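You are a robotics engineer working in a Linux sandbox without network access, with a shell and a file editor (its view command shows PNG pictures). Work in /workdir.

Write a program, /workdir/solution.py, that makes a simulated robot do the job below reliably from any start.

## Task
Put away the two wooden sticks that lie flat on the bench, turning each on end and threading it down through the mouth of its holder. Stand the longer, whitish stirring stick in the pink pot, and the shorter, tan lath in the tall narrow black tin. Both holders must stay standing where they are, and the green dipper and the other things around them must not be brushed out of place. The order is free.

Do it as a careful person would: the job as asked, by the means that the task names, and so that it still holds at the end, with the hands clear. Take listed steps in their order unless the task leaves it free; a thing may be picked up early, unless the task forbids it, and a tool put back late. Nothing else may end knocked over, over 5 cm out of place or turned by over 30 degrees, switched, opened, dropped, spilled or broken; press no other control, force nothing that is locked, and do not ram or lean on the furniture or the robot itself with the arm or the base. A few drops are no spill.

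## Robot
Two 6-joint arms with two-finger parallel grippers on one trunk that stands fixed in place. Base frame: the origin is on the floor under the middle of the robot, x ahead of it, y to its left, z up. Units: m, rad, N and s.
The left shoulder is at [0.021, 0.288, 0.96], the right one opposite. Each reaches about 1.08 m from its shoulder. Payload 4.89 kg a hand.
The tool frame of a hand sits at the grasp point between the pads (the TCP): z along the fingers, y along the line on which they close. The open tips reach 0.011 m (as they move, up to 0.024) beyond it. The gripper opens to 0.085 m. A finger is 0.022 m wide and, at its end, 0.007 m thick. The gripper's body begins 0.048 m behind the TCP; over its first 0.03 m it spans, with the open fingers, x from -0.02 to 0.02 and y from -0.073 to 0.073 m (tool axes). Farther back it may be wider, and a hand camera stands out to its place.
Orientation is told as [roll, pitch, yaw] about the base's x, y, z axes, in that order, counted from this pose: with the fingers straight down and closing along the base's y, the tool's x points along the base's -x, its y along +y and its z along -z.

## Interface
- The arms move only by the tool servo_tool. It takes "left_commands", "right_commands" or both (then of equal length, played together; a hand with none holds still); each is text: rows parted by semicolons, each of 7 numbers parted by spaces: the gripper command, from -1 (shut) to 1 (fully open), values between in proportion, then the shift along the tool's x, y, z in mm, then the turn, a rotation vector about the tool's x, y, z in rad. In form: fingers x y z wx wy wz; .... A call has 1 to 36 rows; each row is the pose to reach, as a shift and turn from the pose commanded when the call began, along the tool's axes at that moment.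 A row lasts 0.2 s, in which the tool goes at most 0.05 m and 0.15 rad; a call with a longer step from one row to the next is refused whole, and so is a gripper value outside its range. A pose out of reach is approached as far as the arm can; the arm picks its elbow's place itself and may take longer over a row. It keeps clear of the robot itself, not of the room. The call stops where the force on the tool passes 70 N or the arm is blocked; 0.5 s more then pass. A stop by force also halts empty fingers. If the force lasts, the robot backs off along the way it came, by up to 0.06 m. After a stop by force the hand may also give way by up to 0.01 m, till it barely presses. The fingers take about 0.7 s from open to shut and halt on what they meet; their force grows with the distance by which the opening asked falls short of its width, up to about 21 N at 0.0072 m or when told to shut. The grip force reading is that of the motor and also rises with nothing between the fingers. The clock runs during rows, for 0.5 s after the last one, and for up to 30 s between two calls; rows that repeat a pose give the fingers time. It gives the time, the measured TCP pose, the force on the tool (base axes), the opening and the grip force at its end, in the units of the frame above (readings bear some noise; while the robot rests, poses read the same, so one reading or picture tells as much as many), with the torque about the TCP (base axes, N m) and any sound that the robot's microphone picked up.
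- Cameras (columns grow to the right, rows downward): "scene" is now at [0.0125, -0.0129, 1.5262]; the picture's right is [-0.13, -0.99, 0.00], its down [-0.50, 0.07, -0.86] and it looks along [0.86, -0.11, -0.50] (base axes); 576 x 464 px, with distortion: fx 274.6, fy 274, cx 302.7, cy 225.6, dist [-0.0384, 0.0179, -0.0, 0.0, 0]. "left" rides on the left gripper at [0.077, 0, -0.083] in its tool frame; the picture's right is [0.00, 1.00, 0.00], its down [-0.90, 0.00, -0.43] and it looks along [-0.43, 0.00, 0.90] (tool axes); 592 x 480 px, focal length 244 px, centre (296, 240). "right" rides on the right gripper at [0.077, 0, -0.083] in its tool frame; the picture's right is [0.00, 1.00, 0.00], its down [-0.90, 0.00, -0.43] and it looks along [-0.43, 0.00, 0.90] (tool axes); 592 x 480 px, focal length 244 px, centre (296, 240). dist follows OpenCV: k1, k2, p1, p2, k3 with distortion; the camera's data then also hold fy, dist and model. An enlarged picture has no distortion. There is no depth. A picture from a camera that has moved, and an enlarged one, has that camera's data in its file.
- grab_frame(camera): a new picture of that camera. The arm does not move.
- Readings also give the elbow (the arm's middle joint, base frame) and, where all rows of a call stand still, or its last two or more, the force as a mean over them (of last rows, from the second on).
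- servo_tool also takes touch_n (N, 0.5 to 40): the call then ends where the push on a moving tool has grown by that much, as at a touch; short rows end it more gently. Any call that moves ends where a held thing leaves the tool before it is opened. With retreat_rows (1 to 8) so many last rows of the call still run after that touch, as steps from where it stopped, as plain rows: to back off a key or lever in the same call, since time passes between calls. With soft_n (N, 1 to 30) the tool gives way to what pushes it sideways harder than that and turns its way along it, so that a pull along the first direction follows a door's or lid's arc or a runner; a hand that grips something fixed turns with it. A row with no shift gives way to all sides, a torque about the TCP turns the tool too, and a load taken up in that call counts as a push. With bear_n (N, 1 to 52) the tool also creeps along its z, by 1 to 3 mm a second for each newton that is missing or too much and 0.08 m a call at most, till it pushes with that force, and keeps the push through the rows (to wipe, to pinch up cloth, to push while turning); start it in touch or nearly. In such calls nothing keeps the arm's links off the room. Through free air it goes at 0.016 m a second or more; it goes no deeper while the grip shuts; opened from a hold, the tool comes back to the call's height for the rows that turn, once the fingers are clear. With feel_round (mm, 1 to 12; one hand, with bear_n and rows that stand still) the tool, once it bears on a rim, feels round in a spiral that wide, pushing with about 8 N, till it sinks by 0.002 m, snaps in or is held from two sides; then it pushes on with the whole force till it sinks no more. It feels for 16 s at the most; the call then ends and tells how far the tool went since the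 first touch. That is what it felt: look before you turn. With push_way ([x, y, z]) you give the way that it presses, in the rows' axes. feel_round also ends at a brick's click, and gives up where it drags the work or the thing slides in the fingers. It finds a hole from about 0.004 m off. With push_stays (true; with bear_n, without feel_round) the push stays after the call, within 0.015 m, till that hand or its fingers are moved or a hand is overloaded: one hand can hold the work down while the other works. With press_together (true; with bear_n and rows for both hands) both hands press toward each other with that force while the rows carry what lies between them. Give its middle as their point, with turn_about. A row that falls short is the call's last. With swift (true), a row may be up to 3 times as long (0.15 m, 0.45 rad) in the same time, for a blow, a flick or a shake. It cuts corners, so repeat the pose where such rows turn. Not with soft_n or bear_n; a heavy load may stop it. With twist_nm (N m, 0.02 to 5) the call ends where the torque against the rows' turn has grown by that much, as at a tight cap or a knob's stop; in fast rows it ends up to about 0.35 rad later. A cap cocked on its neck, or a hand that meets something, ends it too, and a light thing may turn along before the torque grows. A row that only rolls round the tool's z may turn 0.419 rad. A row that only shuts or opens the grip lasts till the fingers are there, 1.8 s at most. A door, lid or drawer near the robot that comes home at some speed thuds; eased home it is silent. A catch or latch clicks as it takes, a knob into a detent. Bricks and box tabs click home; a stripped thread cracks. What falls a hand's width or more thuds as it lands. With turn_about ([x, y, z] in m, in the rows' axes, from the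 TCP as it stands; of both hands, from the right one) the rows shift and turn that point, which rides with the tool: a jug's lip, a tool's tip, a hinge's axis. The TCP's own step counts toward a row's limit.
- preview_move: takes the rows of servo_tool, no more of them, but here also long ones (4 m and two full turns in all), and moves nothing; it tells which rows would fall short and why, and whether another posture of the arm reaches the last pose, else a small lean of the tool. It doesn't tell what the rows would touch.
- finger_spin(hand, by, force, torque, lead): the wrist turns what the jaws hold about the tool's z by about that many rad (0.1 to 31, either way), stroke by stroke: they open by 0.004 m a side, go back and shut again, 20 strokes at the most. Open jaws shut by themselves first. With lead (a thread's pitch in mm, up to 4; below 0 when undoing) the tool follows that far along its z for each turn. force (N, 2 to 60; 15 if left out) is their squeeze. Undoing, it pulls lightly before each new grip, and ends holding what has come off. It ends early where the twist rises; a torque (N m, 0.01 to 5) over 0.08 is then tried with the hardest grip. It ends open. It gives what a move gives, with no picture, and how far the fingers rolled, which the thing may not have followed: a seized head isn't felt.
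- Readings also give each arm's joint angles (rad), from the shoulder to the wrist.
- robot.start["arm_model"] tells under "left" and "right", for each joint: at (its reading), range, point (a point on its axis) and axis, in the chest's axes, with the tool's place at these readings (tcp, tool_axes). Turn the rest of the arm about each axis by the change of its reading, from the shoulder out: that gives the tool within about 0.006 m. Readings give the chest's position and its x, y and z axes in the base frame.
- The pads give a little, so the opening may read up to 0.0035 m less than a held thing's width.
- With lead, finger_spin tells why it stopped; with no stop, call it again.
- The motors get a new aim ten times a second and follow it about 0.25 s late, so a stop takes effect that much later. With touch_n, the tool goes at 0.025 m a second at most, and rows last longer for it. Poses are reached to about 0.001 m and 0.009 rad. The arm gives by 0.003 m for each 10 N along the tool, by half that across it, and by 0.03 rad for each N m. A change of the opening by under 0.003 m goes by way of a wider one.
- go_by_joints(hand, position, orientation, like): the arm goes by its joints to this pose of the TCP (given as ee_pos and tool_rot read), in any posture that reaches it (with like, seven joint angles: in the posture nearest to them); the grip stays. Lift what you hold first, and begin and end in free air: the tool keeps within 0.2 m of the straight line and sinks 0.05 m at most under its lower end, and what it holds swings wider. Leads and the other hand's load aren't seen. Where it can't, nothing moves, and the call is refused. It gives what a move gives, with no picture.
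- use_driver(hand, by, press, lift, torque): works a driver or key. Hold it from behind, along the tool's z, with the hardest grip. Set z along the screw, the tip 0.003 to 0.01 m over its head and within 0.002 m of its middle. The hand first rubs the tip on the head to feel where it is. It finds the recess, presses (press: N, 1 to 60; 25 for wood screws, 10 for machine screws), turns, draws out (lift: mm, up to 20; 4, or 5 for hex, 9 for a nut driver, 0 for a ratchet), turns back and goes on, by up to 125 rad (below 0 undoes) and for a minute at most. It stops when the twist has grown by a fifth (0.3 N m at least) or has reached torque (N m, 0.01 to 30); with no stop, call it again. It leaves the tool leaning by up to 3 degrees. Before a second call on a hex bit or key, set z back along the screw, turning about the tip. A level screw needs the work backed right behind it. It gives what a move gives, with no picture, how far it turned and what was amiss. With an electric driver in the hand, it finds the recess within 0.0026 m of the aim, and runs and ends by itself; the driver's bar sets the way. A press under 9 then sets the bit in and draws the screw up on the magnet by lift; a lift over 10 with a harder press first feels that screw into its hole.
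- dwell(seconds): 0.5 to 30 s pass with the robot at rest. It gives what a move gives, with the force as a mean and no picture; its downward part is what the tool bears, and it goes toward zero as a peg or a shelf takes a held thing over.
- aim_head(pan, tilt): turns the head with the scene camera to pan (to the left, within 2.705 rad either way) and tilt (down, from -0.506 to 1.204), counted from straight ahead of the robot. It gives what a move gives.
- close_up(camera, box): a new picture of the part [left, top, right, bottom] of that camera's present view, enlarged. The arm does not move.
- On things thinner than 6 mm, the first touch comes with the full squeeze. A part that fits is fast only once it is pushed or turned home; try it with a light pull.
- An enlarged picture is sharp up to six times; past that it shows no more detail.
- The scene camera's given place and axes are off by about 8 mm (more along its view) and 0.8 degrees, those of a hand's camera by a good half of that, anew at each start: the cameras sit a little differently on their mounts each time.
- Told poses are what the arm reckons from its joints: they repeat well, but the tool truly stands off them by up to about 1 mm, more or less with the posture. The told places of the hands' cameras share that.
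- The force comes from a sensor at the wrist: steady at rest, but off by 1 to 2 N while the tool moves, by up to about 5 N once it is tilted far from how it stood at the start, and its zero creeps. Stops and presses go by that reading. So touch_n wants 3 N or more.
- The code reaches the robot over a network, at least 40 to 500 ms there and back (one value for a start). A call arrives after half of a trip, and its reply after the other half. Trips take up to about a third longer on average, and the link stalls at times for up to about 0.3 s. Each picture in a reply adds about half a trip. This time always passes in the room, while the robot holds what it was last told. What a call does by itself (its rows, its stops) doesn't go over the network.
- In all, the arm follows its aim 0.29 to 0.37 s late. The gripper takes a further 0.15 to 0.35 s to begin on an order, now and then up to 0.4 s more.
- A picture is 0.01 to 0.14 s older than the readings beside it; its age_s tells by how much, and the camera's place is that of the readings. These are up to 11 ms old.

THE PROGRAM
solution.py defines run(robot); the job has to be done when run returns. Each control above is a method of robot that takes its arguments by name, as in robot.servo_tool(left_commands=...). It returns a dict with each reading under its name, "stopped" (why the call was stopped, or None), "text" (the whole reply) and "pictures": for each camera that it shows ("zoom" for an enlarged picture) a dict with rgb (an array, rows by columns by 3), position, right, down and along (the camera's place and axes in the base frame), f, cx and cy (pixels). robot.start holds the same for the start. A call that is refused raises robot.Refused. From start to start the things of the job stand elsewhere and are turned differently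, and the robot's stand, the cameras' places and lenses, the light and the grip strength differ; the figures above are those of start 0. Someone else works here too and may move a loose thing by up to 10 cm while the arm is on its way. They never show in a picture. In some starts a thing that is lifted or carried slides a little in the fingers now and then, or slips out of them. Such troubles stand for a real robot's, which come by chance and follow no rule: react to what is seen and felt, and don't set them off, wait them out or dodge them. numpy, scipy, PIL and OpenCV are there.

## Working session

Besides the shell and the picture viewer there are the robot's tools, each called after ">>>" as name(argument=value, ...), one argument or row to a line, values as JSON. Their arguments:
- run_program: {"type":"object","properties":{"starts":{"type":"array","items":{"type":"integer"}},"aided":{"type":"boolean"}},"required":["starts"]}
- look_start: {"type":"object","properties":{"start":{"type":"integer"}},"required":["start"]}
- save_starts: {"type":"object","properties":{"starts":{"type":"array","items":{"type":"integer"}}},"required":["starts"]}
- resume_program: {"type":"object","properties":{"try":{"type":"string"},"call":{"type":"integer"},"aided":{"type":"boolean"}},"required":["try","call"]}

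Start 0 reads:
time_s: 0.0
left_ee_pos: [0.598, 0.122, 1.0794]
left_tool_rot: [0.0, 0.0, 0.0]
left_force: [0.0, 0.0, 0.0]
left_wrist_torque: [0.0, 0.0, 0.0]
left_gripper_width: 0.0852
left_grasp_force: 0.0
left_joint angles: [0.286, 0.264, 0.0, 1.431, 1.696, 1.571, 0.286]
left_elbow: [0.165, 0.3819, 1.37]
right_ee_pos: [0.5574, -0.3533, 1.1277]
right_tool_rot: [0.0, 0.002, -0.002]
right_force: [0.0, 0.0, 0.0]
right_wrist_torque: [0.0, 0.0, 0.0]
right_gripper_width: 0.0852
right_grasp_force: 0.0
right_joint angles: [-0.138, -0.017, 0.0, 1.628, 1.607, 1.571, -0.136]
right_elbow: [0.0529, -0.412, 1.3851]
chest position: [-0.0001, 0.0001, 0.9599]
chest axes: [[1.0, -0.0002, 0.0], [0.0002, 1.0, 0.0], [0.0, 0.0, 1.0]]
head pan, tilt: [-0.131, 0.525]
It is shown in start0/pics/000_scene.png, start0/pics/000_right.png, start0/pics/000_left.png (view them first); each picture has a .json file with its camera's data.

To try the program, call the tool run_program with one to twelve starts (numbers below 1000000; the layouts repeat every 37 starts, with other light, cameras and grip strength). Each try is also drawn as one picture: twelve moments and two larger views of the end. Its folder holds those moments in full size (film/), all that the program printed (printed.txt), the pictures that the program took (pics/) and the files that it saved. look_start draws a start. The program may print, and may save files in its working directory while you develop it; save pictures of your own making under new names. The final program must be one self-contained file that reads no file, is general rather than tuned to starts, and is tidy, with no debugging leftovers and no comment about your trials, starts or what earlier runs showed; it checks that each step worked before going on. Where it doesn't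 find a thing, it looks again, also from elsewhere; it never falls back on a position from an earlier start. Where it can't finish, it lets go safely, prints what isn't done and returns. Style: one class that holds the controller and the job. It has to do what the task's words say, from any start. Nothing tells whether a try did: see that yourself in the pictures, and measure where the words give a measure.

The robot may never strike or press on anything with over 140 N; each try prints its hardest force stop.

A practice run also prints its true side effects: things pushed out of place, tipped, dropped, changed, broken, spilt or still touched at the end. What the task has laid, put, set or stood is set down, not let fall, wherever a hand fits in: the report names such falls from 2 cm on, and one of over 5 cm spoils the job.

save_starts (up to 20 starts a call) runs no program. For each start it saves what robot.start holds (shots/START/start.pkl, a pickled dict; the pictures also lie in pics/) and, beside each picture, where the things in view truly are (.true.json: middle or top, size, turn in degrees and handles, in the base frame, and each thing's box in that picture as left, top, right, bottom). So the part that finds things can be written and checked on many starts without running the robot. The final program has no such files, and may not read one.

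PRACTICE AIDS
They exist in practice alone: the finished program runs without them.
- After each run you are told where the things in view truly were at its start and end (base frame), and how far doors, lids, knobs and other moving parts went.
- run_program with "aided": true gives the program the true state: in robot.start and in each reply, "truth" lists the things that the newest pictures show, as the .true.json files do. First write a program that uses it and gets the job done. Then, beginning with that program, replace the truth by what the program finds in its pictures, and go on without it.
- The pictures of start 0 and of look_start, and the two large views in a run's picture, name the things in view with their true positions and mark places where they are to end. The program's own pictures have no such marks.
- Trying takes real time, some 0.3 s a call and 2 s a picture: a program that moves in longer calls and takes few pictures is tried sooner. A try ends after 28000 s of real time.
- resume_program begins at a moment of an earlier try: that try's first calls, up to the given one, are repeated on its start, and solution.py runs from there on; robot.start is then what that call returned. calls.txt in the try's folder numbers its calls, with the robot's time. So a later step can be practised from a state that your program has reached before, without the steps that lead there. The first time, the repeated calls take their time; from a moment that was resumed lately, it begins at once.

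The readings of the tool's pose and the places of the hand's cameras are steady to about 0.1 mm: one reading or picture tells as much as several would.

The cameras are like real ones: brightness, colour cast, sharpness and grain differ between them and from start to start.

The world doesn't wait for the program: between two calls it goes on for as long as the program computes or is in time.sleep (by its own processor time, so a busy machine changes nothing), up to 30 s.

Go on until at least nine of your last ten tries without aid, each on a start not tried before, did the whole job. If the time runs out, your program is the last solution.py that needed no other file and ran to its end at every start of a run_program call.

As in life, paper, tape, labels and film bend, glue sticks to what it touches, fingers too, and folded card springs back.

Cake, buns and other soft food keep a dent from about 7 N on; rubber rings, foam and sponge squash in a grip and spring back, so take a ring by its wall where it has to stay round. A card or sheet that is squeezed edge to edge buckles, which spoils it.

```bash
cd /workdir; ls -laR . | head -50; cat start0/pics/*.json; nproc; free -g; python3 -c "import numpy, scipy, cv2, PIL, sys; print(sys.version, numpy.__version__, scipy.__version__, cv2.__version__, PIL.__version__)"
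```

```text
.:
total 16
drwxr-xr-x  4 agent agent 4096 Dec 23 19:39 .
drwxr-xr-x 22 root  root  4096 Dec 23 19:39 ..
drwxr-xr-x  2 agent agent 4096 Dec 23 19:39 pics
drwxr-xr-x  3 agent agent 4096 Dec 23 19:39 start0

./pics:
total 8
drwxr-xr-x 2 agent agent 4096 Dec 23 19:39 .
drwxr-xr-x 4 agent agent 4096 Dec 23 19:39 ..

./start0:
total 12
drwxr-xr-x 3 agent agent 4096 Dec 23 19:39 .
drwxr-xr-x 4 agent agent 4096 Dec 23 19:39 ..
drwxr-xr-x 2 agent agent 4096 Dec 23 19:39 pics

./start0/pics:
total 1240
drwxr-xr-x 2 agent agent   4096 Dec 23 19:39 .
drwxr-xr-x 3 agent agent   4096 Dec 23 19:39 ..
-rw-r--r-- 1 agent agent    196 Jan  1  1970 000_left.json
-rw-r--r-- 1 agent agent 437937 Jan  1  1970 000_left.png
-rw-r--r-- 1 agent agent    196 Jan  1  1970 000_right.json
-rw-r--r-- 1 agent agent 408181 Jan  1  1970 000_right.png
-rw-r--r-- 1 agent agent    273 Jan  1  1970 000_scene.json
-rw-r--r-- 1 agent agent 401274 Jan  1  1970 000_scene.png
{"position": [0.5207, 0.1212, 1.1621], "right": [0.0016, 1.0, 0.0004], "down": [0.9025, -0.0016, 0.4307], "along": [0.4307, -0.0003, -0.9025], "f": 243.6, "cx": 296.0, "cy": 240.0, "age_s": 0.044}{"position": [0.4798, -0.3535, 1.2101], "right": [0.0036, 1.0, 0.001], "down": [0.9031, -0.0037, 0.4292], "along": [0.4292, -0.0006, -0.9031], "f": 243.6, "cx": 296.0, "cy": 240.0, "age_s": 0.045}{"position": [0.0125, -0.0129, 1.5262], "right": [-0.1303, -0.9915, 0.0], "down": [-0.4976, 0.0654, -0.8649], "along": [0.8575, -0.1127, -0.5019], "f": 274.6, "cx": 302.7, "cy": 225.6, "fy": 274.0, "dist": [-0.0384, 0.0179, -0.0, 0.0, 0], "model": "radial", "age_s": 0.033}2
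               total        used        free      shared  buff/cache   available
Mem:               3           0           3           0           0           3
Swap:              0           0           0
3.13.15 (main, Aug  5 2026, 12:25:43) [GCC 15.3.0] 2.3.5 1.16.1 4.12.0 12.3.0
```

View /workdir/start0/pics/000_scene.png

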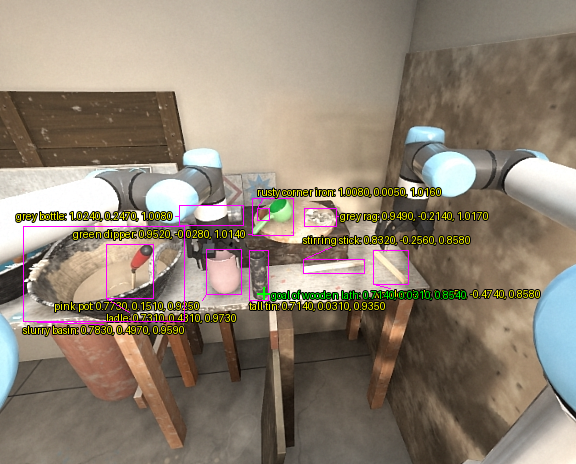

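View /workdir/start0/pics/000_right.png

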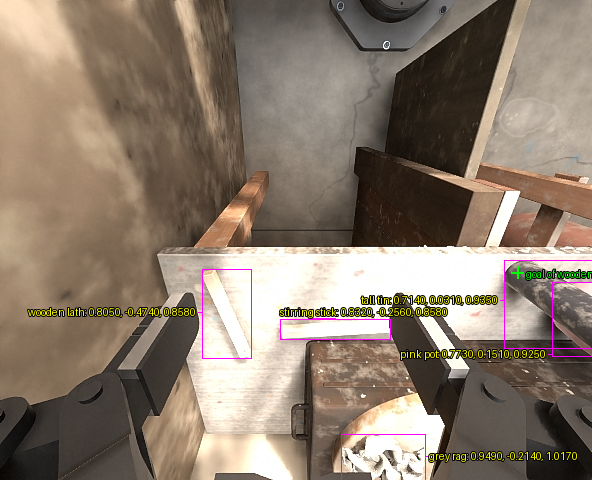

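View /workdir/start0/pics/000_left.png

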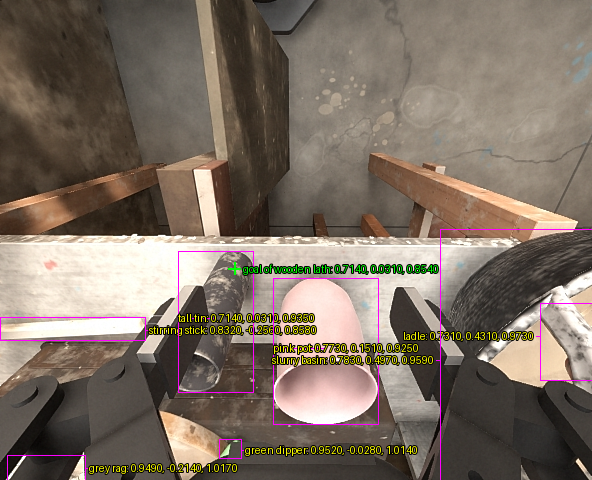

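>>> save_starts(
  starts=[0,1,2,3,4,5,6,7,8,9,10,11,12,13,14,15,16,17,18,19],
)

```text
shots/0: start.pkl, pics/000_scene.true.json, pics/000_right.true.json, pics/000_left.true.json
shots/1: start.pkl, pics/000_scene.true.json, pics/000_right.true.json, pics/000_left.true.json
shots/2: start.pkl, pics/000_scene.true.json, pics/000_right.true.json, pics/000_left.true.json
shots/3: start.pkl, pics/000_scene.true.json, pics/000_right.true.json, pics/000_left.true.json
shots/4: start.pkl, pics/000_scene.true.json, pics/000_right.true.json, pics/000_left.true.json
shots/5: start.pkl, pics/000_scene.true.json, pics/000_right.true.json, pics/000_left.true.json
shots/6: start.pkl, pics/000_scene.true.json, pics/000_right.true.json, pics/000_left.true.json
shots/7: start.pkl, pics/000_scene.true.json, pics/000_right.true.json, pics/000_left.true.json
shots/8: start.pkl, pics/000_scene.true.json, pics/000_right.true.json, pics/000_left.true.json
shots/9: start.pkl, pics/000_scene.true.json, pics/000_right.true.json, pics/000_left.true.json
shots/10: start.pkl, pics/000_scene.true.json, pics/000_right.true.json, pics/000_left.true.json
shots/11: start.pkl, pics/000_scene.true.json, pics/000_right.true.json, pics/000_left.true.json
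shots/12: start.pkl, pics/000_scene.true.json, pics/000_right.true.json, pics/000_left.true.json
shots/13: start.pkl, pics/000_scene.true.json, pics/000_right.true.json, pics/000_left.true.json
shots/14: start.pkl, pics/000_scene.true.json, pics/000_right.true.json, pics/000_left.true.json
shots/15: start.pkl, pics/000_scene.true.json, pics/000_right.true.json, pics/000_left.true.json
shots/16: start.pkl, pics/000_scene.true.json, pics/000_right.true.json, pics/000_left.true.json
shots/17: start.pkl, pics/000_scene.true.json, pics/000_right.true.json, pics/000_left.true.json
shots/18: start.pkl, pics/000_scene.true.json, pics/000_right.true.json, pics/000_left.true.json
shots/19: start.pkl, pics/000_scene.true.json, pics/000_right.true.json, pics/000_left.true.json
```

```bash
cd /workdir; ls -R shots/0; cat shots/0/pics/000_scene.true.json; echo; cat shots/0/pics/000_right.true.json; echo; python3 -c "
import pickle, pprint
d=pickle.load(open('shots/0/start.pkl','rb'))
for k,v in d.items():
    if k=='pictures':
        for c,p in v.items():
            print(c,{a:(b if a!='rgb' else b.shape) for a,b in p.items()})
    else:
        print(k, ':'); pprint.pprint(v, width=200)
"
```

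```text
shots/0:
pics
start.pkl

shots/0/pics:
000_left.json
000_left.png
000_left.true.json
000_right.json
000_right.png
000_right.true.json
000_scene.json
000_scene.png
000_scene.true.json
{"time_s": 0.0, "things": [{"name": "stirring stick", "centre": [0.832, -0.256, 0.858], "size": [0.25, 0.026, 0.017], "yaw": -86.0, "tilt": 0, "foot_top_z": [0.85, 0.867], "box": [303, 259, 364, 273]}, {"name": "wooden lath", "centre": [0.805, -0.474, 0.858], "size": [0.2, 0.02, 0.016], "yaw": -167.0, "tilt": 0, "foot_top_z": [0.85, 0.866], "box": [373, 250, 408, 284]}, {"name": "dark tin", "top": [0.714, 0.031, 0.854], "size": [0.034, 0.034], "yaw": -118.0}, {"name": "green dipper", "centre": [0.952, -0.028, 1.014], "size": [0.191, 0.092, 0.066], "yaw": 122.0, "tilt": 29, "foot_top_z": [0.935, 1.093], "box": [252, 198, 293, 235]}, {"name": "tall tin", "centre": [0.714, 0.031, 0.935], "size": [0.052, 0.052, 0.17], "yaw": -118.0, "tilt": 0, "foot_top_z": [0.85, 1.02], "box": [249, 250, 268, 300]}, {"name": "pink pot", "centre": [0.773, 0.151, 0.925], "size": [0.11, 0.107, 0.151], "yaw": -4.0, "tilt": 0, "foot_top_z": [0.85, 1.001], "box": [206, 249, 241, 294]}, {"name": "ladle", "centre": [0.731, 0.431, 0.973], "size": [0.189, 0.122, 0.233], "yaw": 99.0, "tilt": 1, "foot_top_z": [0.855, 1.091], "box": [106, 244, 153, 298]}, {"name": "rusty corner iron", "centre": [1.008, 0.005, 1.016], "size": [0.05, 0.043, 0.037], "yaw": -78.0, "tilt": 0, "foot_top_z": [0.998, 1.035], "box": [257, 208, 269, 220]}, {"name": "grey rag", "centre": [0.949, -0.214, 1.017], "size": [0.123, 0.081, 0.038], "yaw": -120.0, "tilt": 0, "foot_top_z": [0.998, 1.036], "box": [304, 208, 336, 226]}, {"name": "grey bottle", "centre": [1.024, 0.247, 1.008], "size": [0.07, 0.07, 0.303], "yaw": -176.0, "tilt": 90, "foot_top_z":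 [0.964, 1.051], "box": [179, 205, 243, 225]}, {"name": "slurry basin", "centre": [0.783, 0.497, 0.959], "size": [0.421, 0.418, 0.218], "yaw": -90.0, "tilt": 0, "foot_top_z": [0.85, 1.068], "handles": [[0.87, 0.671, 1.032], [0.736, 0.316, 1.056]], "box": [23, 226, 184, 321]}]}
{"time_s": 0.0, "things": [{"name": "stirring stick", "centre": [0.832, -0.256, 0.858], "size": [0.25, 0.026, 0.017], "yaw": -86.0, "tilt": 0, "foot_top_z": [0.85, 0.867], "box": [280, 319, 390, 339]}, {"name": "wooden lath", "centre": [0.805, -0.474, 0.858], "size": [0.2, 0.02, 0.016], "yaw": -167.0, "tilt": 0, "foot_top_z": [0.85, 0.866], "box": [202, 269, 251, 358]}, {"name": "dark tin", "top": [0.714, 0.031, 0.854], "size": [0.034, 0.034], "yaw": -118.0}, {"name": "green dipper", "centre": [0.952, -0.028, 1.014], "size": [0.191, 0.092, 0.066], "yaw": 122.0, "tilt": 29, "foot_top_z": [0.935, 1.093]}, {"name": "tall tin", "centre": [0.714, 0.031, 0.935], "size": [0.052, 0.052, 0.17], "yaw": -118.0, "tilt": 0, "foot_top_z": [0.85, 1.02], "box": [504, 260, 592, 348]}, {"name": "pink pot", "centre": [0.773, 0.151, 0.925], "size": [0.11, 0.107, 0.151], "yaw": -4.0, "tilt": 0, "foot_top_z": [0.85, 1.001], "box": [552, 282, 592, 356]}, {"name": "ladle", "centre": [0.731, 0.431, 0.973], "size": [0.189, 0.122, 0.233], "yaw": 99.0, "tilt": 1, "foot_top_z": [0.855, 1.091]}, {"name": "rusty corner iron", "centre": [1.008, 0.005, 1.016], "size": [0.05, 0.043, 0.037], "yaw": -78.0, "tilt": 0, "foot_top_z": [0.998, 1.035]}, {"name": "grey rag", "centre": [0.949, -0.214, 1.017], "size": [0.123, 0.081, 0.038], "yaw": -120.0, "tilt": 0, "foot_top_z": [0.998, 1.036], "box": [341, 434, 425, 480]}, {"name": "grey bottle", "centre": [1.024, 0.247, 1.008], "size": [0.07, 0.07, 0.303], "yaw": -176.0, "tilt": 90, "foot_top_z":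 [0.964, 1.051]}, {"name": "slurry basin", "centre": [0.783, 0.497, 0.959], "size": [0.421, 0.418, 0.218], "yaw": -90.0, "tilt": 0, "foot_top_z": [0.85, 1.068], "handles": [[0.87, 0.671, 1.032], [0.736, 0.316, 1.056]]}]}
stopped :
None
text :
('time_s: 0.0\n'
 'left_ee_pos: [0.598, 0.122, 1.0794]\n'
 'left_tool_rot: [0.0, 0.0, 0.0]\n'
 'left_force: [0.0, 0.0, 0.0]\n'
 'left_wrist_torque: [0.0, 0.0, 0.0]\n'
 'left_gripper_width: 0.0852\n'
 'left_grasp_force: 0.0\n'
 'left_joint angles: [0.286, 0.264, 0.0, 1.431, 1.696, 1.571, 0.286]\n'
 'left_elbow: [0.165, 0.3819, 1.37]\n'
 'right_ee_pos: [0.5574, -0.3533, 1.1277]\n'
 'right_tool_rot: [0.0, 0.002, -0.002]\n'
 'right_force: [0.0, 0.0, 0.0]\n'
 'right_wrist_torque: [0.0, 0.0, 0.0]\n'
 'right_gripper_width: 0.0852\n'
 'right_grasp_force: 0.0\n'
 'right_joint angles: [-0.138, -0.017, 0.0, 1.628, 1.607, 1.571, -0.136]\n'
 'right_elbow: [0.0529, -0.412, 1.3851]\n'
 'chest position: [-0.0001, 0.0001, 0.9599]\n'
 'chest axes: [[1.0, -0.0002, 0.0], [0.0002, 1.0, 0.0], [0.0, 0.0, 1.0]]\n'
 'head pan, tilt: [-0.131, 0.525]')
time_s :
0.0
left_ee_pos :
[0.598, 0.122, 1.0794]
left_tool_rot :
[0.0, 0.0, 0.0]
left_force :
[0.0, 0.0, 0.0]
left_wrist_torque :
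[0.0, 0.0, 0.0]
left_gripper_width :
0.0852
left_grasp_force :
0.0
left_joint angles :
[0.286, 0.264, 0.0, 1.431, 1.696, 1.571, 0.286]
left_elbow :
[0.165, 0.3819, 1.37]
right_ee_pos :
[0.5574, -0.3533, 1.1277]
right_tool_rot :
[0.0, 0.002, -0.002]
right_force :
[0.0, 0.0, 0.0]
right_wrist_torque :
[0.0, 0.0, 0.0]
right_gripper_width :
0.0852
right_grasp_force :
0.0
right_joint angles :
[-0.138, -0.017, 0.0, 1.628, 1.607, 1.571, -0.136]
right_elbow :
[0.0529, -0.412, 1.3851]
chest position :
[-0.0001, 0.0001, 0.9599]
chest axes :
[[1.0, -0.0002, 0.0], [0.0002, 1.0, 0.0], [0.0, 0.0, 1.0]]
head pan, tilt :
[-0.131, 0.525]
scene {'position': array([ 0.0125, -0.0129,  1.5262]), 'right': array([-0.1303, -0.9915,  0.    ]), 'down': array([-0.4976,  0.0654, -0.8649]), 'along': array([ 0.8575, -0.1127, -0.5019]), 'f': 274.6, 'cx': 302.7, 'cy': 225.6, 'fy': 274.0, 'dist': array([-0.0384,  0.0179, -0.    ,  0.    ,  0.    ]), 'model': 'radial', 'age_s': 0.033, 'rgb': (464, 576, 3)}
right {'position': array([ 0.4798, -0.3535,  1.2101]), 'right': array([0.0036, 1.    , 0.001 ]), 'down': array([ 0.9031, -0.0037,  0.4292]), 'along': array([ 4.292e-01, -6.000e-04, -9.031e-01]), 'f': 243.6, 'cx': 296.0, 'cy': 240.0, 'age_s': 0.045, 'rgb': (480, 592, 3)}
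left {'position': array([0.5207, 0.1212, 1.1621]), 'right': array([1.6e-03, 1.0e+00, 4.0e-04]), 'down': array([ 0.9025, -0.0016,  0.4307]), 'along': array([ 4.307e-01, -3.000e-04, -9.025e-01]), 'f': 243.6, 'cx': 296.0, 'cy': 240.0, 'age_s': 0.044, 'rgb': (480, 592, 3)}
arm_model :
{'left': {'at': [0.28571, 0.26424, 0.0, 1.43152, 1.69576, 1.57062, 0.28571],
          'axis': [[0.0, 0.0, -1.0], [0.2819, 0.9594, 0.0], [0.0, 0.0, 0.0], [0.2819, 0.9594, 0.0], [-0.2819, -0.9594, 0.0], [0.9594, -0.2819, 0.0], [0.0001, 0.0002, 1.0]],
          'point': [[0.06, 0.42, 0.0], [0.0211, 0.2876, 0.0], [0.0211, 0.2876, 0.0], [0.1646, 0.382, 0.4102], [0.5377, 0.2723, 0.3614], [0.5019, 0.1505, 0.3614], [0.5979, 0.1223, 0.2614]],
          'range': [[-2.96706, 2.96706], [-1.65806, 1.95477], [0.0, 0.0], [0.03491, 2.86234], [-1.15192, 4.76475], [-2.96706, 2.96706], [-3.05433, 3.05433]],
          'slides': [False, False, False, False, False, False, False],
          'tcp': [0.5978, 0.1223, 0.1193],
          'tool_axes': [[-1.0, 0.0001, 0.0001], [0.0001, 1.0, -0.0002], [-0.0001, -0.0002, -1.0]]},
 'right': {'at': [-0.13718, -0.01815, 0.0, 1.62787, 1.60832, 1.57027, -0.13544],
           'axis': [[0.0, 0.0, 1.0], [0.1368, 0.9906, 0.0], [0.0, 0.0, 0.0], [0.1368, 0.9906, 0.0], [-0.1368, -0.9906, 0.0], [-0.9906, 0.1368, 0.0014], [-0.0013, 0.0007, -1.0]],
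           'point': [[0.06, -0.42, 0.0], [0.0789, -0.2833, 0.0], [0.0789, -0.2833, 0.0], [0.0533, -0.412, 0.4249], [0.4414, -0.4656, 0.4097], [0.4587, -0.3398, 0.4097], [0.5577, -0.3534, 0.3096]],
           'range': [[-2.96706, 2.96706], [-1.65806, 1.95477], [0.0, 0.0], [0.03491, 2.86234], [-1.15192, 4.76475], [-2.96706, 2.96706], [-3.05433, 3.05433]],
           'slides': [False, False, False, False, False, False, False],
           'tcp': [0.5575, -0.3533, 0.1675],
           'tool_axes': [[-1.0, 0.0018, 0.0013], [0.0018, 1.0, 0.0007], [-0.0013, 0.0007, -1.0]]}}
```

>>> save_starts(
  starts=[20,21,22,23,24,25,26,27,28,29,30,31,32,33,34,35,36,37,38,39],
)

```text
shots/20: start.pkl, pics/000_scene.true.json, pics/000_right.true.json, pics/000_left.true.json
shots/21: start.pkl, pics/000_scene.true.json, pics/000_right.true.json, pics/000_left.true.json
shots/22: start.pkl, pics/000_scene.true.json, pics/000_right.true.json, pics/000_left.true.json
shots/23: start.pkl, pics/000_scene.true.json, pics/000_right.true.json, pics/000_left.true.json
shots/24: start.pkl, pics/000_scene.true.json, pics/000_right.true.json, pics/000_left.true.json
shots/25: start.pkl, pics/000_scene.true.json, pics/000_right.true.json, pics/000_left.true.json
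shots/26: start.pkl, pics/000_scene.true.json, pics/000_right.true.json, pics/000_left.true.json
shots/27: start.pkl, pics/000_scene.true.json, pics/000_right.true.json, pics/000_left.true.json
shots/28: start.pkl, pics/000_scene.true.json, pics/000_right.true.json, pics/000_left.true.json
shots/29: start.pkl, pics/000_scene.true.json, pics/000_right.true.json, pics/000_left.true.json
shots/30: start.pkl, pics/000_scene.true.json, pics/000_right.true.json, pics/000_left.true.json
shots/31: start.pkl, pics/000_scene.true.json, pics/000_right.true.json, pics/000_left.true.json
shots/32: start.pkl, pics/000_scene.true.json, pics/000_right.true.json, pics/000_left.true.json
shots/33: start.pkl, pics/000_scene.true.json, pics/000_right.true.json, pics/000_left.true.json
shots/34: start.pkl, pics/000_scene.true.json, pics/000_right.true.json, pics/000_left.true.json
shots/35: start.pkl, pics/000_scene.true.json, pics/000_right.true.json, pics/000_left.true.json
shots/36: start.pkl, pics/000_scene.true.json, pics/000_right.true.json, pics/000_left.true.json
shots/37: start.pkl, pics/000_scene.true.json, pics/000_right.true.json, pics/000_left.true.json
shots/38: start.pkl, pics/000_scene.true.json, pics/000_right.true.json, pics/000_left.true.json
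shots/39: start.pkl, pics/000_scene.true.json, pics/000_right.true.json, pics/000_left.true.json
```

```bash
cd /workdir; cat > tab.py <<'E'
import json,pickle,glob,sys
for s in range(40):
    th={}
    for c in ['scene','left','right']:
        for t in json.load(open(f'shots/{s}/pics/000_{c}.true.json'))['things']:
            th[t['name']]=t
    d=pickle.load(open(f'shots/{s}/start.pkl','rb'))
    o=f'{s:2d} '
    for n in ['stirring stick','wooden lath','tall tin','pink pot']:
        t=th.get(n)
        o+=f"| {t['centre']} {t['size']} {t['yaw']:.0f} " if t else '| -- '
    print(o)
print()
for s in range(40):
    th={}
    for c in ['scene','left','right']:
        for t in json.load(open(f'shots/{s}/pics/000_{c}.true.json'))['things']:
            th[t['name']]=t
    d=pickle.load(open(f'shots/{s}/start.pkl','rb'))
    print(s,d['left_ee_pos'],d['right_ee_pos'],d['head pan, tilt'],d['chest position'], [ (n,th[n].get('centre'),th[n]['yaw']) for n in ['green dipper','slurry basin'] if n in th], len(th))
E
python3 tab.py
```

```text
 0 | [0.832, -0.256, 0.858] [0.25, 0.026, 0.017] -86 | [0.805, -0.474, 0.858] [0.2, 0.02, 0.016] -167 | [0.714, 0.031, 0.935] [0.052, 0.052, 0.17] -118 | [0.773, 0.151, 0.925] [0.11, 0.107, 0.151] -4 
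 1 | [0.779, -0.141, 0.858] [0.25, 0.026, 0.017] 76 | [0.881, -0.238, 0.858] [0.2, 0.02, 0.016] -84 | [0.825, 0.073, 0.935] [0.052, 0.052, 0.17] 124 | [0.83, 0.2, 0.925] [0.11, 0.107, 0.151] -90 
 2 | [0.737, -0.366, 0.858] [0.25, 0.026, 0.017] 94 | [0.923, -0.623, 0.858] [0.2, 0.02, 0.016] -168 | [0.784, -0.088, 0.935] [0.052, 0.052, 0.17] -110 | [0.773, 0.048, 0.925] [0.11, 0.107, 0.151] 98 
 3 | [0.712, -0.321, 0.858] [0.25, 0.026, 0.017] -74 | [0.889, -0.558, 0.858] [0.2, 0.02, 0.016] -152 | [0.78, -0.024, 0.935] [0.052, 0.052, 0.17] -167 | [0.795, 0.115, 0.925] [0.11, 0.107, 0.151] 164 
 4 | [0.751, -0.184, 0.858] [0.25, 0.026, 0.017] 43 | [0.812, -0.453, 0.858] [0.2, 0.02, 0.016] -83 | [0.774, -0.021, 0.935] [0.052, 0.052, 0.17] 152 | [0.78, 0.169, 0.925] [0.11, 0.107, 0.151] 119 
 5 | [0.757, -0.228, 0.858] [0.25, 0.026, 0.017] 103 | [0.813, -0.465, 0.858] [0.2, 0.02, 0.016] -30 | [0.75, 0.033, 0.935] [0.052, 0.052, 0.17] -68 | [0.75, 0.198, 0.925] [0.11, 0.107, 0.151] -163 
 6 | [0.751, -0.263, 0.858] [0.25, 0.026, 0.017] 139 | [0.781, -0.531, 0.858] [0.2, 0.02, 0.016] 149 | [0.779, -0.038, 0.935] [0.052, 0.052, 0.17] 146 | [0.803, 0.129, 0.925] [0.11, 0.107, 0.151] 177 
 7 | [0.796, -0.197, 0.858] [0.25, 0.026, 0.017] 89 | [0.841, -0.41, 0.858] [0.2, 0.02, 0.016] 179 | [0.735, -0.026, 0.935] [0.052, 0.052, 0.17] 84 | [0.776, 0.172, 0.925] [0.11, 0.107, 0.151] -163 
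 8 | [0.822, -0.189, 0.858] [0.25, 0.026, 0.017] -84 | [0.899, -0.505, 0.858] [0.2, 0.02, 0.016] -6 | [0.741, 0.003, 0.935] [0.052, 0.052, 0.17] 96 | [0.758, 0.122, 0.925] [0.11, 0.107, 0.151] 40 
 9 | [0.653, 0.345, 0.858] [0.25, 0.026, 0.017] 142 | [1.001, 0.181, 0.858] [0.2, 0.02, 0.016] -119 | [0.547, 0.523, 0.935] [0.052, 0.052, 0.17] -9 | [0.443, 0.583, 0.925] [0.11, 0.107, 0.151] 133 
10 | [0.74, -0.258, 0.858] [0.25, 0.026, 0.017] 56 | [0.957, -0.55, 0.858] [0.2, 0.02, 0.016] 47 | [0.722, -0.057, 0.935] [0.052, 0.052, 0.17] -41 | [0.75, 0.122, 0.925] [0.11, 0.107, 0.151] 39 
11 | [0.74, -0.16, 0.858] [0.25, 0.026, 0.017] -90 | [0.747, -0.393, 0.858] [0.2, 0.02, 0.016] -50 | [0.769, 0.018, 0.935] [0.052, 0.052, 0.17] 159 | [0.733, 0.197, 0.925] [0.11, 0.107, 0.151] 171 
12 | [0.771, -0.202, 0.858] [0.25, 0.026, 0.017] -50 | [0.829, -0.473, 0.858] [0.2, 0.02, 0.016] -146 | [0.737, 0.041, 0.935] [0.052, 0.052, 0.17] 111 | [0.73, 0.172, 0.925] [0.11, 0.107, 0.151] -66 
13 | [0.704, -0.18, 0.858] [0.25, 0.026, 0.017] -98 | [0.843, -0.478, 0.858] [0.2, 0.02, 0.016] 169 | [0.708, 0.094, 0.935] [0.052, 0.052, 0.17] 93 | [0.768, 0.201, 0.925] [0.11, 0.107, 0.151] 0 
14 | [0.763, -0.204, 0.858] [0.25, 0.026, 0.017] 105 | [0.766, -0.554, 0.858] [0.2, 0.02, 0.016] 177 | [0.774, -0.026, 0.935] [0.052, 0.052, 0.17] -166 | [0.75, 0.107, 0.925] [0.11, 0.107, 0.151] 49 
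15 | [0.813, -0.147, 0.858] [0.25, 0.026, 0.017] 81 | [0.825, -0.403, 0.858] [0.2, 0.02, 0.016] -110 | [0.794, 0.044, 0.935] [0.052, 0.052, 0.17] 171 | [0.802, 0.176, 0.925] [0.11, 0.107, 0.151] -59 
16 | [0.746, -0.152, 0.858] [0.25, 0.026, 0.017] -92 | [0.85, -0.395, 0.858] [0.2, 0.02, 0.016] 96 | [0.814, 0.052, 0.935] [0.052, 0.052, 0.17] 47 | [0.789, 0.207, 0.925] [0.11, 0.107, 0.151] -82 
17 | [0.754, -0.122, 0.858] [0.25, 0.026, 0.017] 139 | [0.734, -0.409, 0.858] [0.2, 0.02, 0.016] 129 | [0.741, 0.087, 0.935] [0.052, 0.052, 0.17] 39 | [0.78, 0.2, 0.925] [0.11, 0.107, 0.151] -90 
18 | [0.806, -0.225, 0.858] [0.25, 0.026, 0.017] -66 | [0.909, -0.457, 0.858] [0.2, 0.02, 0.016] 138 | [0.777, 0.073, 0.935] [0.052, 0.052, 0.17] -83 | [0.844, 0.181, 0.925] [0.11, 0.107, 0.151] -170 
19 | [0.766, -0.127, 0.858] [0.25, 0.026, 0.017] -68 | [0.82, -0.461, 0.858] [0.2, 0.02, 0.016] -11 | [0.774, 0.081, 0.935] [0.052, 0.052, 0.17] 49 | [0.78, 0.2, 0.925] [0.11, 0.107, 0.151] -90 
20 | [0.822, -0.147, 0.858] [0.25, 0.026, 0.017] 78 | [0.839, -0.448, 0.858] [0.2, 0.02, 0.016] -142 | [0.737, -0.134, 0.935] [0.052, 0.052, 0.17] -107 | [0.733, 0.173, 0.925] [0.11, 0.107, 0.151] 61 
21 | [0.813, -0.14, 0.858] [0.25, 0.026, 0.017] -96 | [0.983, -0.441, 0.858] [0.2, 0.02, 0.016] -11 | [0.771, 0.095, 0.935] [0.052, 0.052, 0.17] 171 | [0.78, 0.2, 0.925] [0.11, 0.107, 0.151] -90 
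22 | [0.791, -0.165, 0.858] [0.25, 0.026, 0.017] 107 | [0.886, -0.479, 0.858] [0.2, 0.02, 0.016] 61 | [0.737, 0.045, 0.935] [0.052, 0.052, 0.17] -7 | [0.78, 0.2, 0.925] [0.11, 0.107, 0.151] -90 
23 | [0.78, -0.295, 0.858] [0.25, 0.026, 0.017] 60 | [0.865, -0.585, 0.858] [0.2, 0.02, 0.016] -126 | [0.778, -0.01, 0.935] [0.052, 0.052, 0.17] -142 | [0.78, 0.1, 0.925] [0.11, 0.107, 0.151] -90 
24 | [0.785, -0.23, 0.858] [0.25, 0.026, 0.017] 85 | [0.9, -0.48, 0.858] [0.2, 0.02, 0.016] -99 | [0.714, 0.011, 0.935] [0.052, 0.052, 0.17] -159 | [0.746, 0.169, 0.925] [0.11, 0.107, 0.151] -174 
25 | [0.819, -0.128, 0.858] [0.25, 0.026, 0.017] -87 | [0.942, -0.474, 0.858] [0.2, 0.02, 0.016] -22 | [0.747, 0.037, 0.935] [0.052, 0.052, 0.17] 137 | [0.743, 0.183, 0.925] [0.11, 0.107, 0.151] 7 
26 | [0.746, -0.209, 0.858] [0.25, 0.026, 0.017] -105 | [0.766, -0.469, 0.858] [0.2, 0.02, 0.016] 65 | [0.715, 0.076, 0.935] [0.052, 0.052, 0.17] -168 | [0.728, 0.188, 0.925] [0.11, 0.107, 0.151] -169 
27 | [0.757, -0.127, 0.858] [0.25, 0.026, 0.017] 39 | [0.738, -0.416, 0.858] [0.2, 0.02, 0.016] 52 | [0.76, 0.027, 0.935] [0.052, 0.052, 0.17] -162 | [0.738, 0.176, 0.925] [0.11, 0.107, 0.151] 119 
28 | [0.766, -0.18, 0.858] [0.25, 0.026, 0.017] 74 | [0.963, -0.476, 0.858] [0.2, 0.02, 0.016] -170 | [0.739, -0.004, 0.935] [0.052, 0.052, 0.17] 58 | [0.741, 0.189, 0.925] [0.11, 0.107, 0.151] -37 
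29 | [0.811, -0.139, 0.858] [0.25, 0.026, 0.017] 94 | [1.007, -0.427, 0.858] [0.2, 0.02, 0.016] 19 | [0.92, 0.094, 0.935] [0.052, 0.052, 0.17] 7 | [0.82, 0.128, 0.925] [0.11, 0.107, 0.151] 176 
30 | [0.829, -0.186, 0.858] [0.25, 0.026, 0.017] 97 | [0.751, -0.392, 0.858] [0.2, 0.02, 0.016] 97 | [0.756, -0.071, 0.935] [0.052, 0.052, 0.17] 171 | [0.83, 0.15, 0.925] [0.11, 0.107, 0.151] -90 
31 | [0.746, -0.237, 0.858] [0.25, 0.026, 0.017] 87 | [0.836, -0.266, 0.858] [0.2, 0.02, 0.016] -108 | [0.756, 0.004, 0.935] [0.052, 0.052, 0.17] 162 | [0.815, 0.174, 0.925] [0.11, 0.107, 0.151] -71 
32 | [0.716, -0.409, 0.858] [0.25, 0.026, 0.017] 109 | [0.875, -0.583, 0.858] [0.2, 0.02, 0.016] -48 | [0.713, -0.165, 0.935] [0.052, 0.052, 0.17] -163 | [0.769, 0.087, 0.925] [0.11, 0.107, 0.151] -135 
33 | [0.769, -0.324, 0.858] [0.25, 0.026, 0.017] 55 | [0.936, -0.473, 0.858] [0.2, 0.02, 0.016] 61 | [0.758, 0.022, 0.935] [0.052, 0.052, 0.17] -135 | [0.739, 0.17, 0.925] [0.11, 0.107, 0.151] -144 
34 | [0.722, -0.187, 0.858] [0.25, 0.026, 0.017] -88 | [0.749, -0.379, 0.858] [0.2, 0.02, 0.016] -20 | [0.715, 0.033, 0.935] [0.052, 0.052, 0.17] 56 | [0.791, 0.182, 0.925] [0.11, 0.107, 0.151] 167 
35 | [0.832, -0.176, 0.858] [0.25, 0.026, 0.017] -91 | [0.984, -0.47, 0.858] [0.2, 0.02, 0.016] -172 | [0.72, -0.006, 0.935] [0.052, 0.052, 0.17] 91 | [0.737, 0.1, 0.925] [0.11, 0.107, 0.151] -81 
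36 | [0.737, -0.129, 0.858] [0.25, 0.026, 0.017] 82 | [0.832, -0.409, 0.858] [0.2, 0.02, 0.016] -99 | [0.79, 0.04, 0.935] [0.052, 0.052, 0.17] -90 | [0.746, 0.161, 0.925] [0.11, 0.107, 0.151] -14 
37 | [0.832, -0.256, 0.858] [0.25, 0.026, 0.017] -86 | [0.805, -0.474, 0.858] [0.2, 0.02, 0.016] -167 | [0.714, 0.031, 0.935] [0.052, 0.052, 0.17] -118 | [0.773, 0.151, 0.925] [0.11, 0.107, 0.151] -4 
38 | [0.779, -0.141, 0.858] [0.25, 0.026, 0.017] 76 | [0.881, -0.238, 0.858] [0.2, 0.02, 0.016] -84 | [0.825, 0.073, 0.935] [0.052, 0.052, 0.17] 124 | [0.83, 0.2, 0.925] [0.11, 0.107, 0.151] -90 
39 | [0.737, -0.366, 0.858] [0.25, 0.026, 0.017] 94 | [0.923, -0.623, 0.858] [0.2, 0.02, 0.016] -168 | [0.784, -0.088, 0.935] [0.052, 0.052, 0.17] -110 | [0.773, 0.048, 0.925] [0.11, 0.107, 0.151] 98 

0 [0.598, 0.122, 1.0794] [0.5574, -0.3533, 1.1277] [-0.131, 0.525] [-0.0001, 0.0001, 0.9599] [('green dipper', [0.952, -0.028, 1.014], 122.0), ('slurry basin', [0.783, 0.497, 0.959], -90.0)] 11
1 [0.5096, 0.2337, 1.1664] [0.5125, -0.2264, 1.0774] [0.096, 0.616] [0.0, -0.0001, 0.9601] [('green dipper', [1.002, -0.028, 1.014], 122.0)] 7
2 [0.5838, 0.1047, 1.0918] [0.5642, -0.4357, 1.1268] [-0.237, 0.433] [0.0, 0.0, 0.9601] [('green dipper', [0.952, -0.128, 1.014], 122.0), ('slurry basin', [0.783, 0.397, 0.959], -90.0)] 10
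3 [0.5449, 0.1304, 1.1478] [0.5704, -0.4349, 1.1286] [-0.225, 0.609] [0.0001, 0.0, 0.9599] [('green dipper', [0.952, -0.078, 1.014], 122.0)] 8
4 [0.467, 0.0829, 1.1684] [0.6248, -0.3972, 1.0814] [-0.169, 0.721] [-0.0001, 0.0, 0.9598] [('green dipper', [0.952, -0.028, 1.014], 122.0)] 7
5 [0.5406, 0.1479, 1.1409] [0.559, -0.3135, 1.1093] [-0.106, 0.501] [-0.0, 0.0, 0.96] [('green dipper', [0.952, -0.028, 1.014], 122.0)] 8
6 [0.4726, 0.0428, 1.1405] [0.4372, -0.3506, 1.1358] [-0.159, 0.771] [-0.0, 0.0001, 0.9599] [('green dipper', [0.952, -0.078, 1.014], 122.0)] 6
7 [0.5275, 0.1901, 1.0829] [0.6171, -0.3485, 1.1418] [-0.253, 0.48] [0.0002, -0.0001, 0.96] [('green dipper', [0.952, -0.028, 1.014], 122.0), ('slurry basin', [0.783, 0.497, 0.959], -90.0)] 9
8 [0.4675, 0.0834, 1.1479] [0.6415, -0.3936, 1.1074] [-0.38, 0.499] [-0.0001, -0.0, 0.9601] [('green dipper', [0.952, -0.078, 1.014], 122.0)] 8
9 [0.3821, 0.4968, 1.1533] [0.5573, 0.0556, 1.0728] [0.559, 0.771] [-0.0, 0.0, 0.96] [('green dipper', [0.728, 0.619, 1.014], 167.0)] 9
10 [0.4697, 0.0679, 1.136] [0.5969, -0.3837, 1.1151] [-0.131, 0.599] [-0.0, -0.0, 0.96] [('green dipper', [0.952, -0.078, 1.014], 122.0)] 7
11 [0.6441, 0.2103, 1.0912] [0.6601, -0.3032, 1.0667] [-0.202, 0.63] [0.0, 0.0002, 0.96] [('green dipper', [0.952, -0.028, 1.014], 122.0), ('slurry basin', [0.783, 0.497, 0.959], -90.0)] 12
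12 [0.5532, 0.0907, 1.0986] [0.5536, -0.3792, 1.1728] [-0.112, 0.576] [-0.0, -0.0001, 0.96] [('green dipper', [0.952, -0.028, 1.014], 122.0)] 7
13 [0.5433, 0.1386, 1.1288] [0.5614, -0.3676, 1.1218] [-0.052, 0.616] [-0.0, 0.0, 0.96] [('green dipper', [0.952, -0.028, 1.014], 122.0)] 8
14 [0.5431, 0.136, 1.1424] [0.5074, -0.4224, 1.0799] [-0.33, 0.543] [-0.0001, 0.0, 0.9599] [('green dipper', [0.952, -0.078, 1.014], 122.0), ('slurry basin', [0.783, 0.447, 0.959], -90.0)] 8
15 [0.4592, 0.1191, 1.1737] [0.5665, -0.3124, 1.1549] [-0.23, 0.461] [0.0, 0.0001, 0.96] [('green dipper', [1.002, -0.028, 1.014], 122.0)] 6
16 [0.5621, 0.2375, 1.1283] [0.5306, -0.2716, 1.0713] [-0.059, 0.532] [0.0, 0.0001, 0.96] [('green dipper', [1.002, -0.028, 1.014], 122.0), ('slurry basin', [0.833, 0.497, 0.959], -90.0)] 8
17 [0.5966, 0.1557, 1.1055] [0.5311, -0.3201, 1.0887] [-0.072, 0.703] [0.0002, 0.0, 0.9601] [('green dipper', [0.952, -0.028, 1.014], 122.0), ('slurry basin', [0.783, 0.497, 0.959], -90.0)] 11
18 [0.5602, 0.1971, 1.1526] [0.5859, -0.2824, 1.0949] [-0.223, 0.721] [0.0, -0.0001, 0.96] [('green dipper', [1.002, -0.028, 1.014], 122.0)] 8
19 [0.5483, 0.1166, 1.1044] [0.6821, -0.4076, 1.0869] [-0.244, 0.557] [-0.0, 0.0001, 0.9602] [('green dipper', [0.952, -0.028, 1.014], 122.0)] 9
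20 [0.5366, 0.1636, 1.158] [0.4401, -0.347, 1.0729] [-0.047, 0.642] [0.0001, -0.0, 0.96] [('green dipper', [0.952, -0.028, 1.014], 122.0)] 7
21 [0.542, 0.1433, 1.0652] [0.6372, -0.2896, 1.0681] [0.075, 0.485] [-0.0, -0.0002, 0.9599] [('green dipper', [0.952, -0.028, 1.014], 122.0)] 9
22 [0.5343, 0.1699, 1.0918] [0.5521, -0.3909, 1.1664] [-0.049, 0.644] [0.0002, 0.0, 0.9599] [('green dipper', [0.952, -0.028, 1.014], 122.0), ('slurry basin', [0.783, 0.497, 0.959], -90.0)] 8
23 [0.5572, 0.0616, 1.1034] [0.5802, -0.518, 1.0715] [-0.349, 0.752] [-0.0, 0.0001, 0.9601] [('green dipper', [0.952, -0.128, 1.014], 122.0), ('slurry basin', [0.783, 0.397, 0.959], -90.0)] 9
24 [0.552, 0.0964, 1.1193] [0.544, -0.3603, 1.124] [-0.063, 0.782] [0.0002, -0.0002, 0.96] [('green dipper', [0.952, -0.028, 1.014], 122.0)] 8
25 [0.5367, 0.1619, 1.0857] [0.478, -0.2921, 1.1293] [-0.089, 0.81] [-0.0001, -0.0002, 0.96] [('green dipper', [0.952, -0.028, 1.014], 122.0), ('slurry basin', [0.783, 0.497, 0.959], -90.0)] 8
26 [0.5532, 0.09, 1.0649] [0.4808, -0.2885, 1.1364] [-0.19, 0.483] [-0.0003, 0.0001, 0.9599] [('green dipper', [0.952, -0.028, 1.014], 122.0)] 7
27 [0.5242, 0.1987, 1.0678] [0.5058, -0.2405, 1.1236] [-0.271, 0.733] [0.0, 0.0002, 0.9599] [('green dipper', [0.952, -0.028, 1.014], 122.0), ('slurry basin', [0.783, 0.497, 0.959], -90.0)] 8
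28 [0.5451, 0.1279, 1.1311] [0.6228, -0.3686, 1.1428] [-0.112, 0.63] [-0.0001, -0.0, 0.9597] [('green dipper', [0.952, -0.028, 1.014], 122.0)] 8
29 [0.6119, 0.147, 1.0892] [0.5021, -0.2498, 1.1119] [-0.29, 0.597] [-0.0, -0.0001, 0.96] [('green dipper', [1.052, -0.028, 1.014], 122.0)] 6
30 [0.6354, 0.1696, 1.0724] [0.5903, -0.3361, 1.1477] [-0.003, 0.59] [0.0, -0.0001, 0.96] [('green dipper', [1.002, -0.078, 1.014], 122.0), ('slurry basin', [0.833, 0.447, 0.959], -90.0)] 10
31 [0.5474, 0.1206, 1.1406] [0.6009, -0.3299, 1.0893] [0.094, 0.62] [-0.0, -0.0001, 0.9601] [('green dipper', [1.002, -0.028, 1.014], 122.0)] 8
32 [0.4701, 0.0632, 1.1554] [0.4825, -0.4193, 1.0717] [-0.164, 0.689] [-0.0001, 0.0001, 0.9601] [('green dipper', [0.952, -0.128, 1.014], 122.0)] 7
33 [0.5441, 0.1346, 1.0706] [0.5116, -0.3269, 1.1511] [-0.347, 0.721] [0.0001, 0.0002, 0.9599] [('green dipper', [0.952, -0.028, 1.014], 122.0)] 7
34 [0.5389, 0.1563, 1.1643] [0.6446, -0.3317, 1.0956] [-0.188, 0.628] [0.0001, 0.0, 0.9599] [('green dipper', [0.952, -0.028, 1.014], 122.0)] 9
35 [0.5511, 0.103, 1.1293] [0.5983, -0.3119, 1.1262] [-0.265, 0.45] [-0.0001, -0.0, 0.9599] [('green dipper', [0.952, -0.078, 1.014], 122.0)] 9
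36 [0.5256, 0.195, 1.1621] [0.5119, -0.229, 1.1101] [-0.271, 0.7] [-0.0, -0.0, 0.9598] [('green dipper', [0.952, -0.028, 1.014], 122.0)] 7
37 [0.5411, 0.1472, 1.1655] [0.5942, -0.3952, 1.1499] [-0.286, 0.764] [-0.0, -0.0, 0.9599] [('green dipper', [0.952, -0.028, 1.014], 122.0)] 8
38 [0.5184, 0.212, 1.1669] [0.5766, -0.2454, 1.1453] [0.031, 0.651] [-0.0001, -0.0, 0.96] [('green dipper', [1.002, -0.028, 1.014], 122.0)] 8
39 [0.4744, 0.0121, 1.1133] [0.5499, -0.4657, 1.0701] [-0.152, 0.707] [-0.0001, -0.0001, 0.96] [('green dipper', [0.952, -0.128, 1.014], 122.0)] 7
```

```bash
cd /workdir; mkdir -p view; cat > mont.py <<'E'
import pickle,sys,numpy as np,cv2
from PIL import Image
def mont(starts,out,cams=('scene','left','right')):
    rows=[]
    for s in starts:
        d=pickle.load(open(f'shots/{s}/start.pkl','rb'))
        r=[]
        for c in cams:
            im=d['pictures'][c]['rgb']
            p=np.zeros((480,600,3),np.uint8); p[:im.shape[0],:im.shape[1]]=im[:480,:600]
            cv2.putText(p,f'{s} {c}',(5,20),0,0.7,(255,255,0),2)
            r.append(p)
        rows.append(np.hstack(r))
    Image.fromarray(np.vstack(rows)).save(out)
if __name__=='__main__':
    mont([int(a) for a in sys.argv[2:]],sys.argv[1])
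E
python3 mont.py view/a.png 1 9 20; python3 mont.py view/b.png 29 31 32
```

```text
(no output)
```

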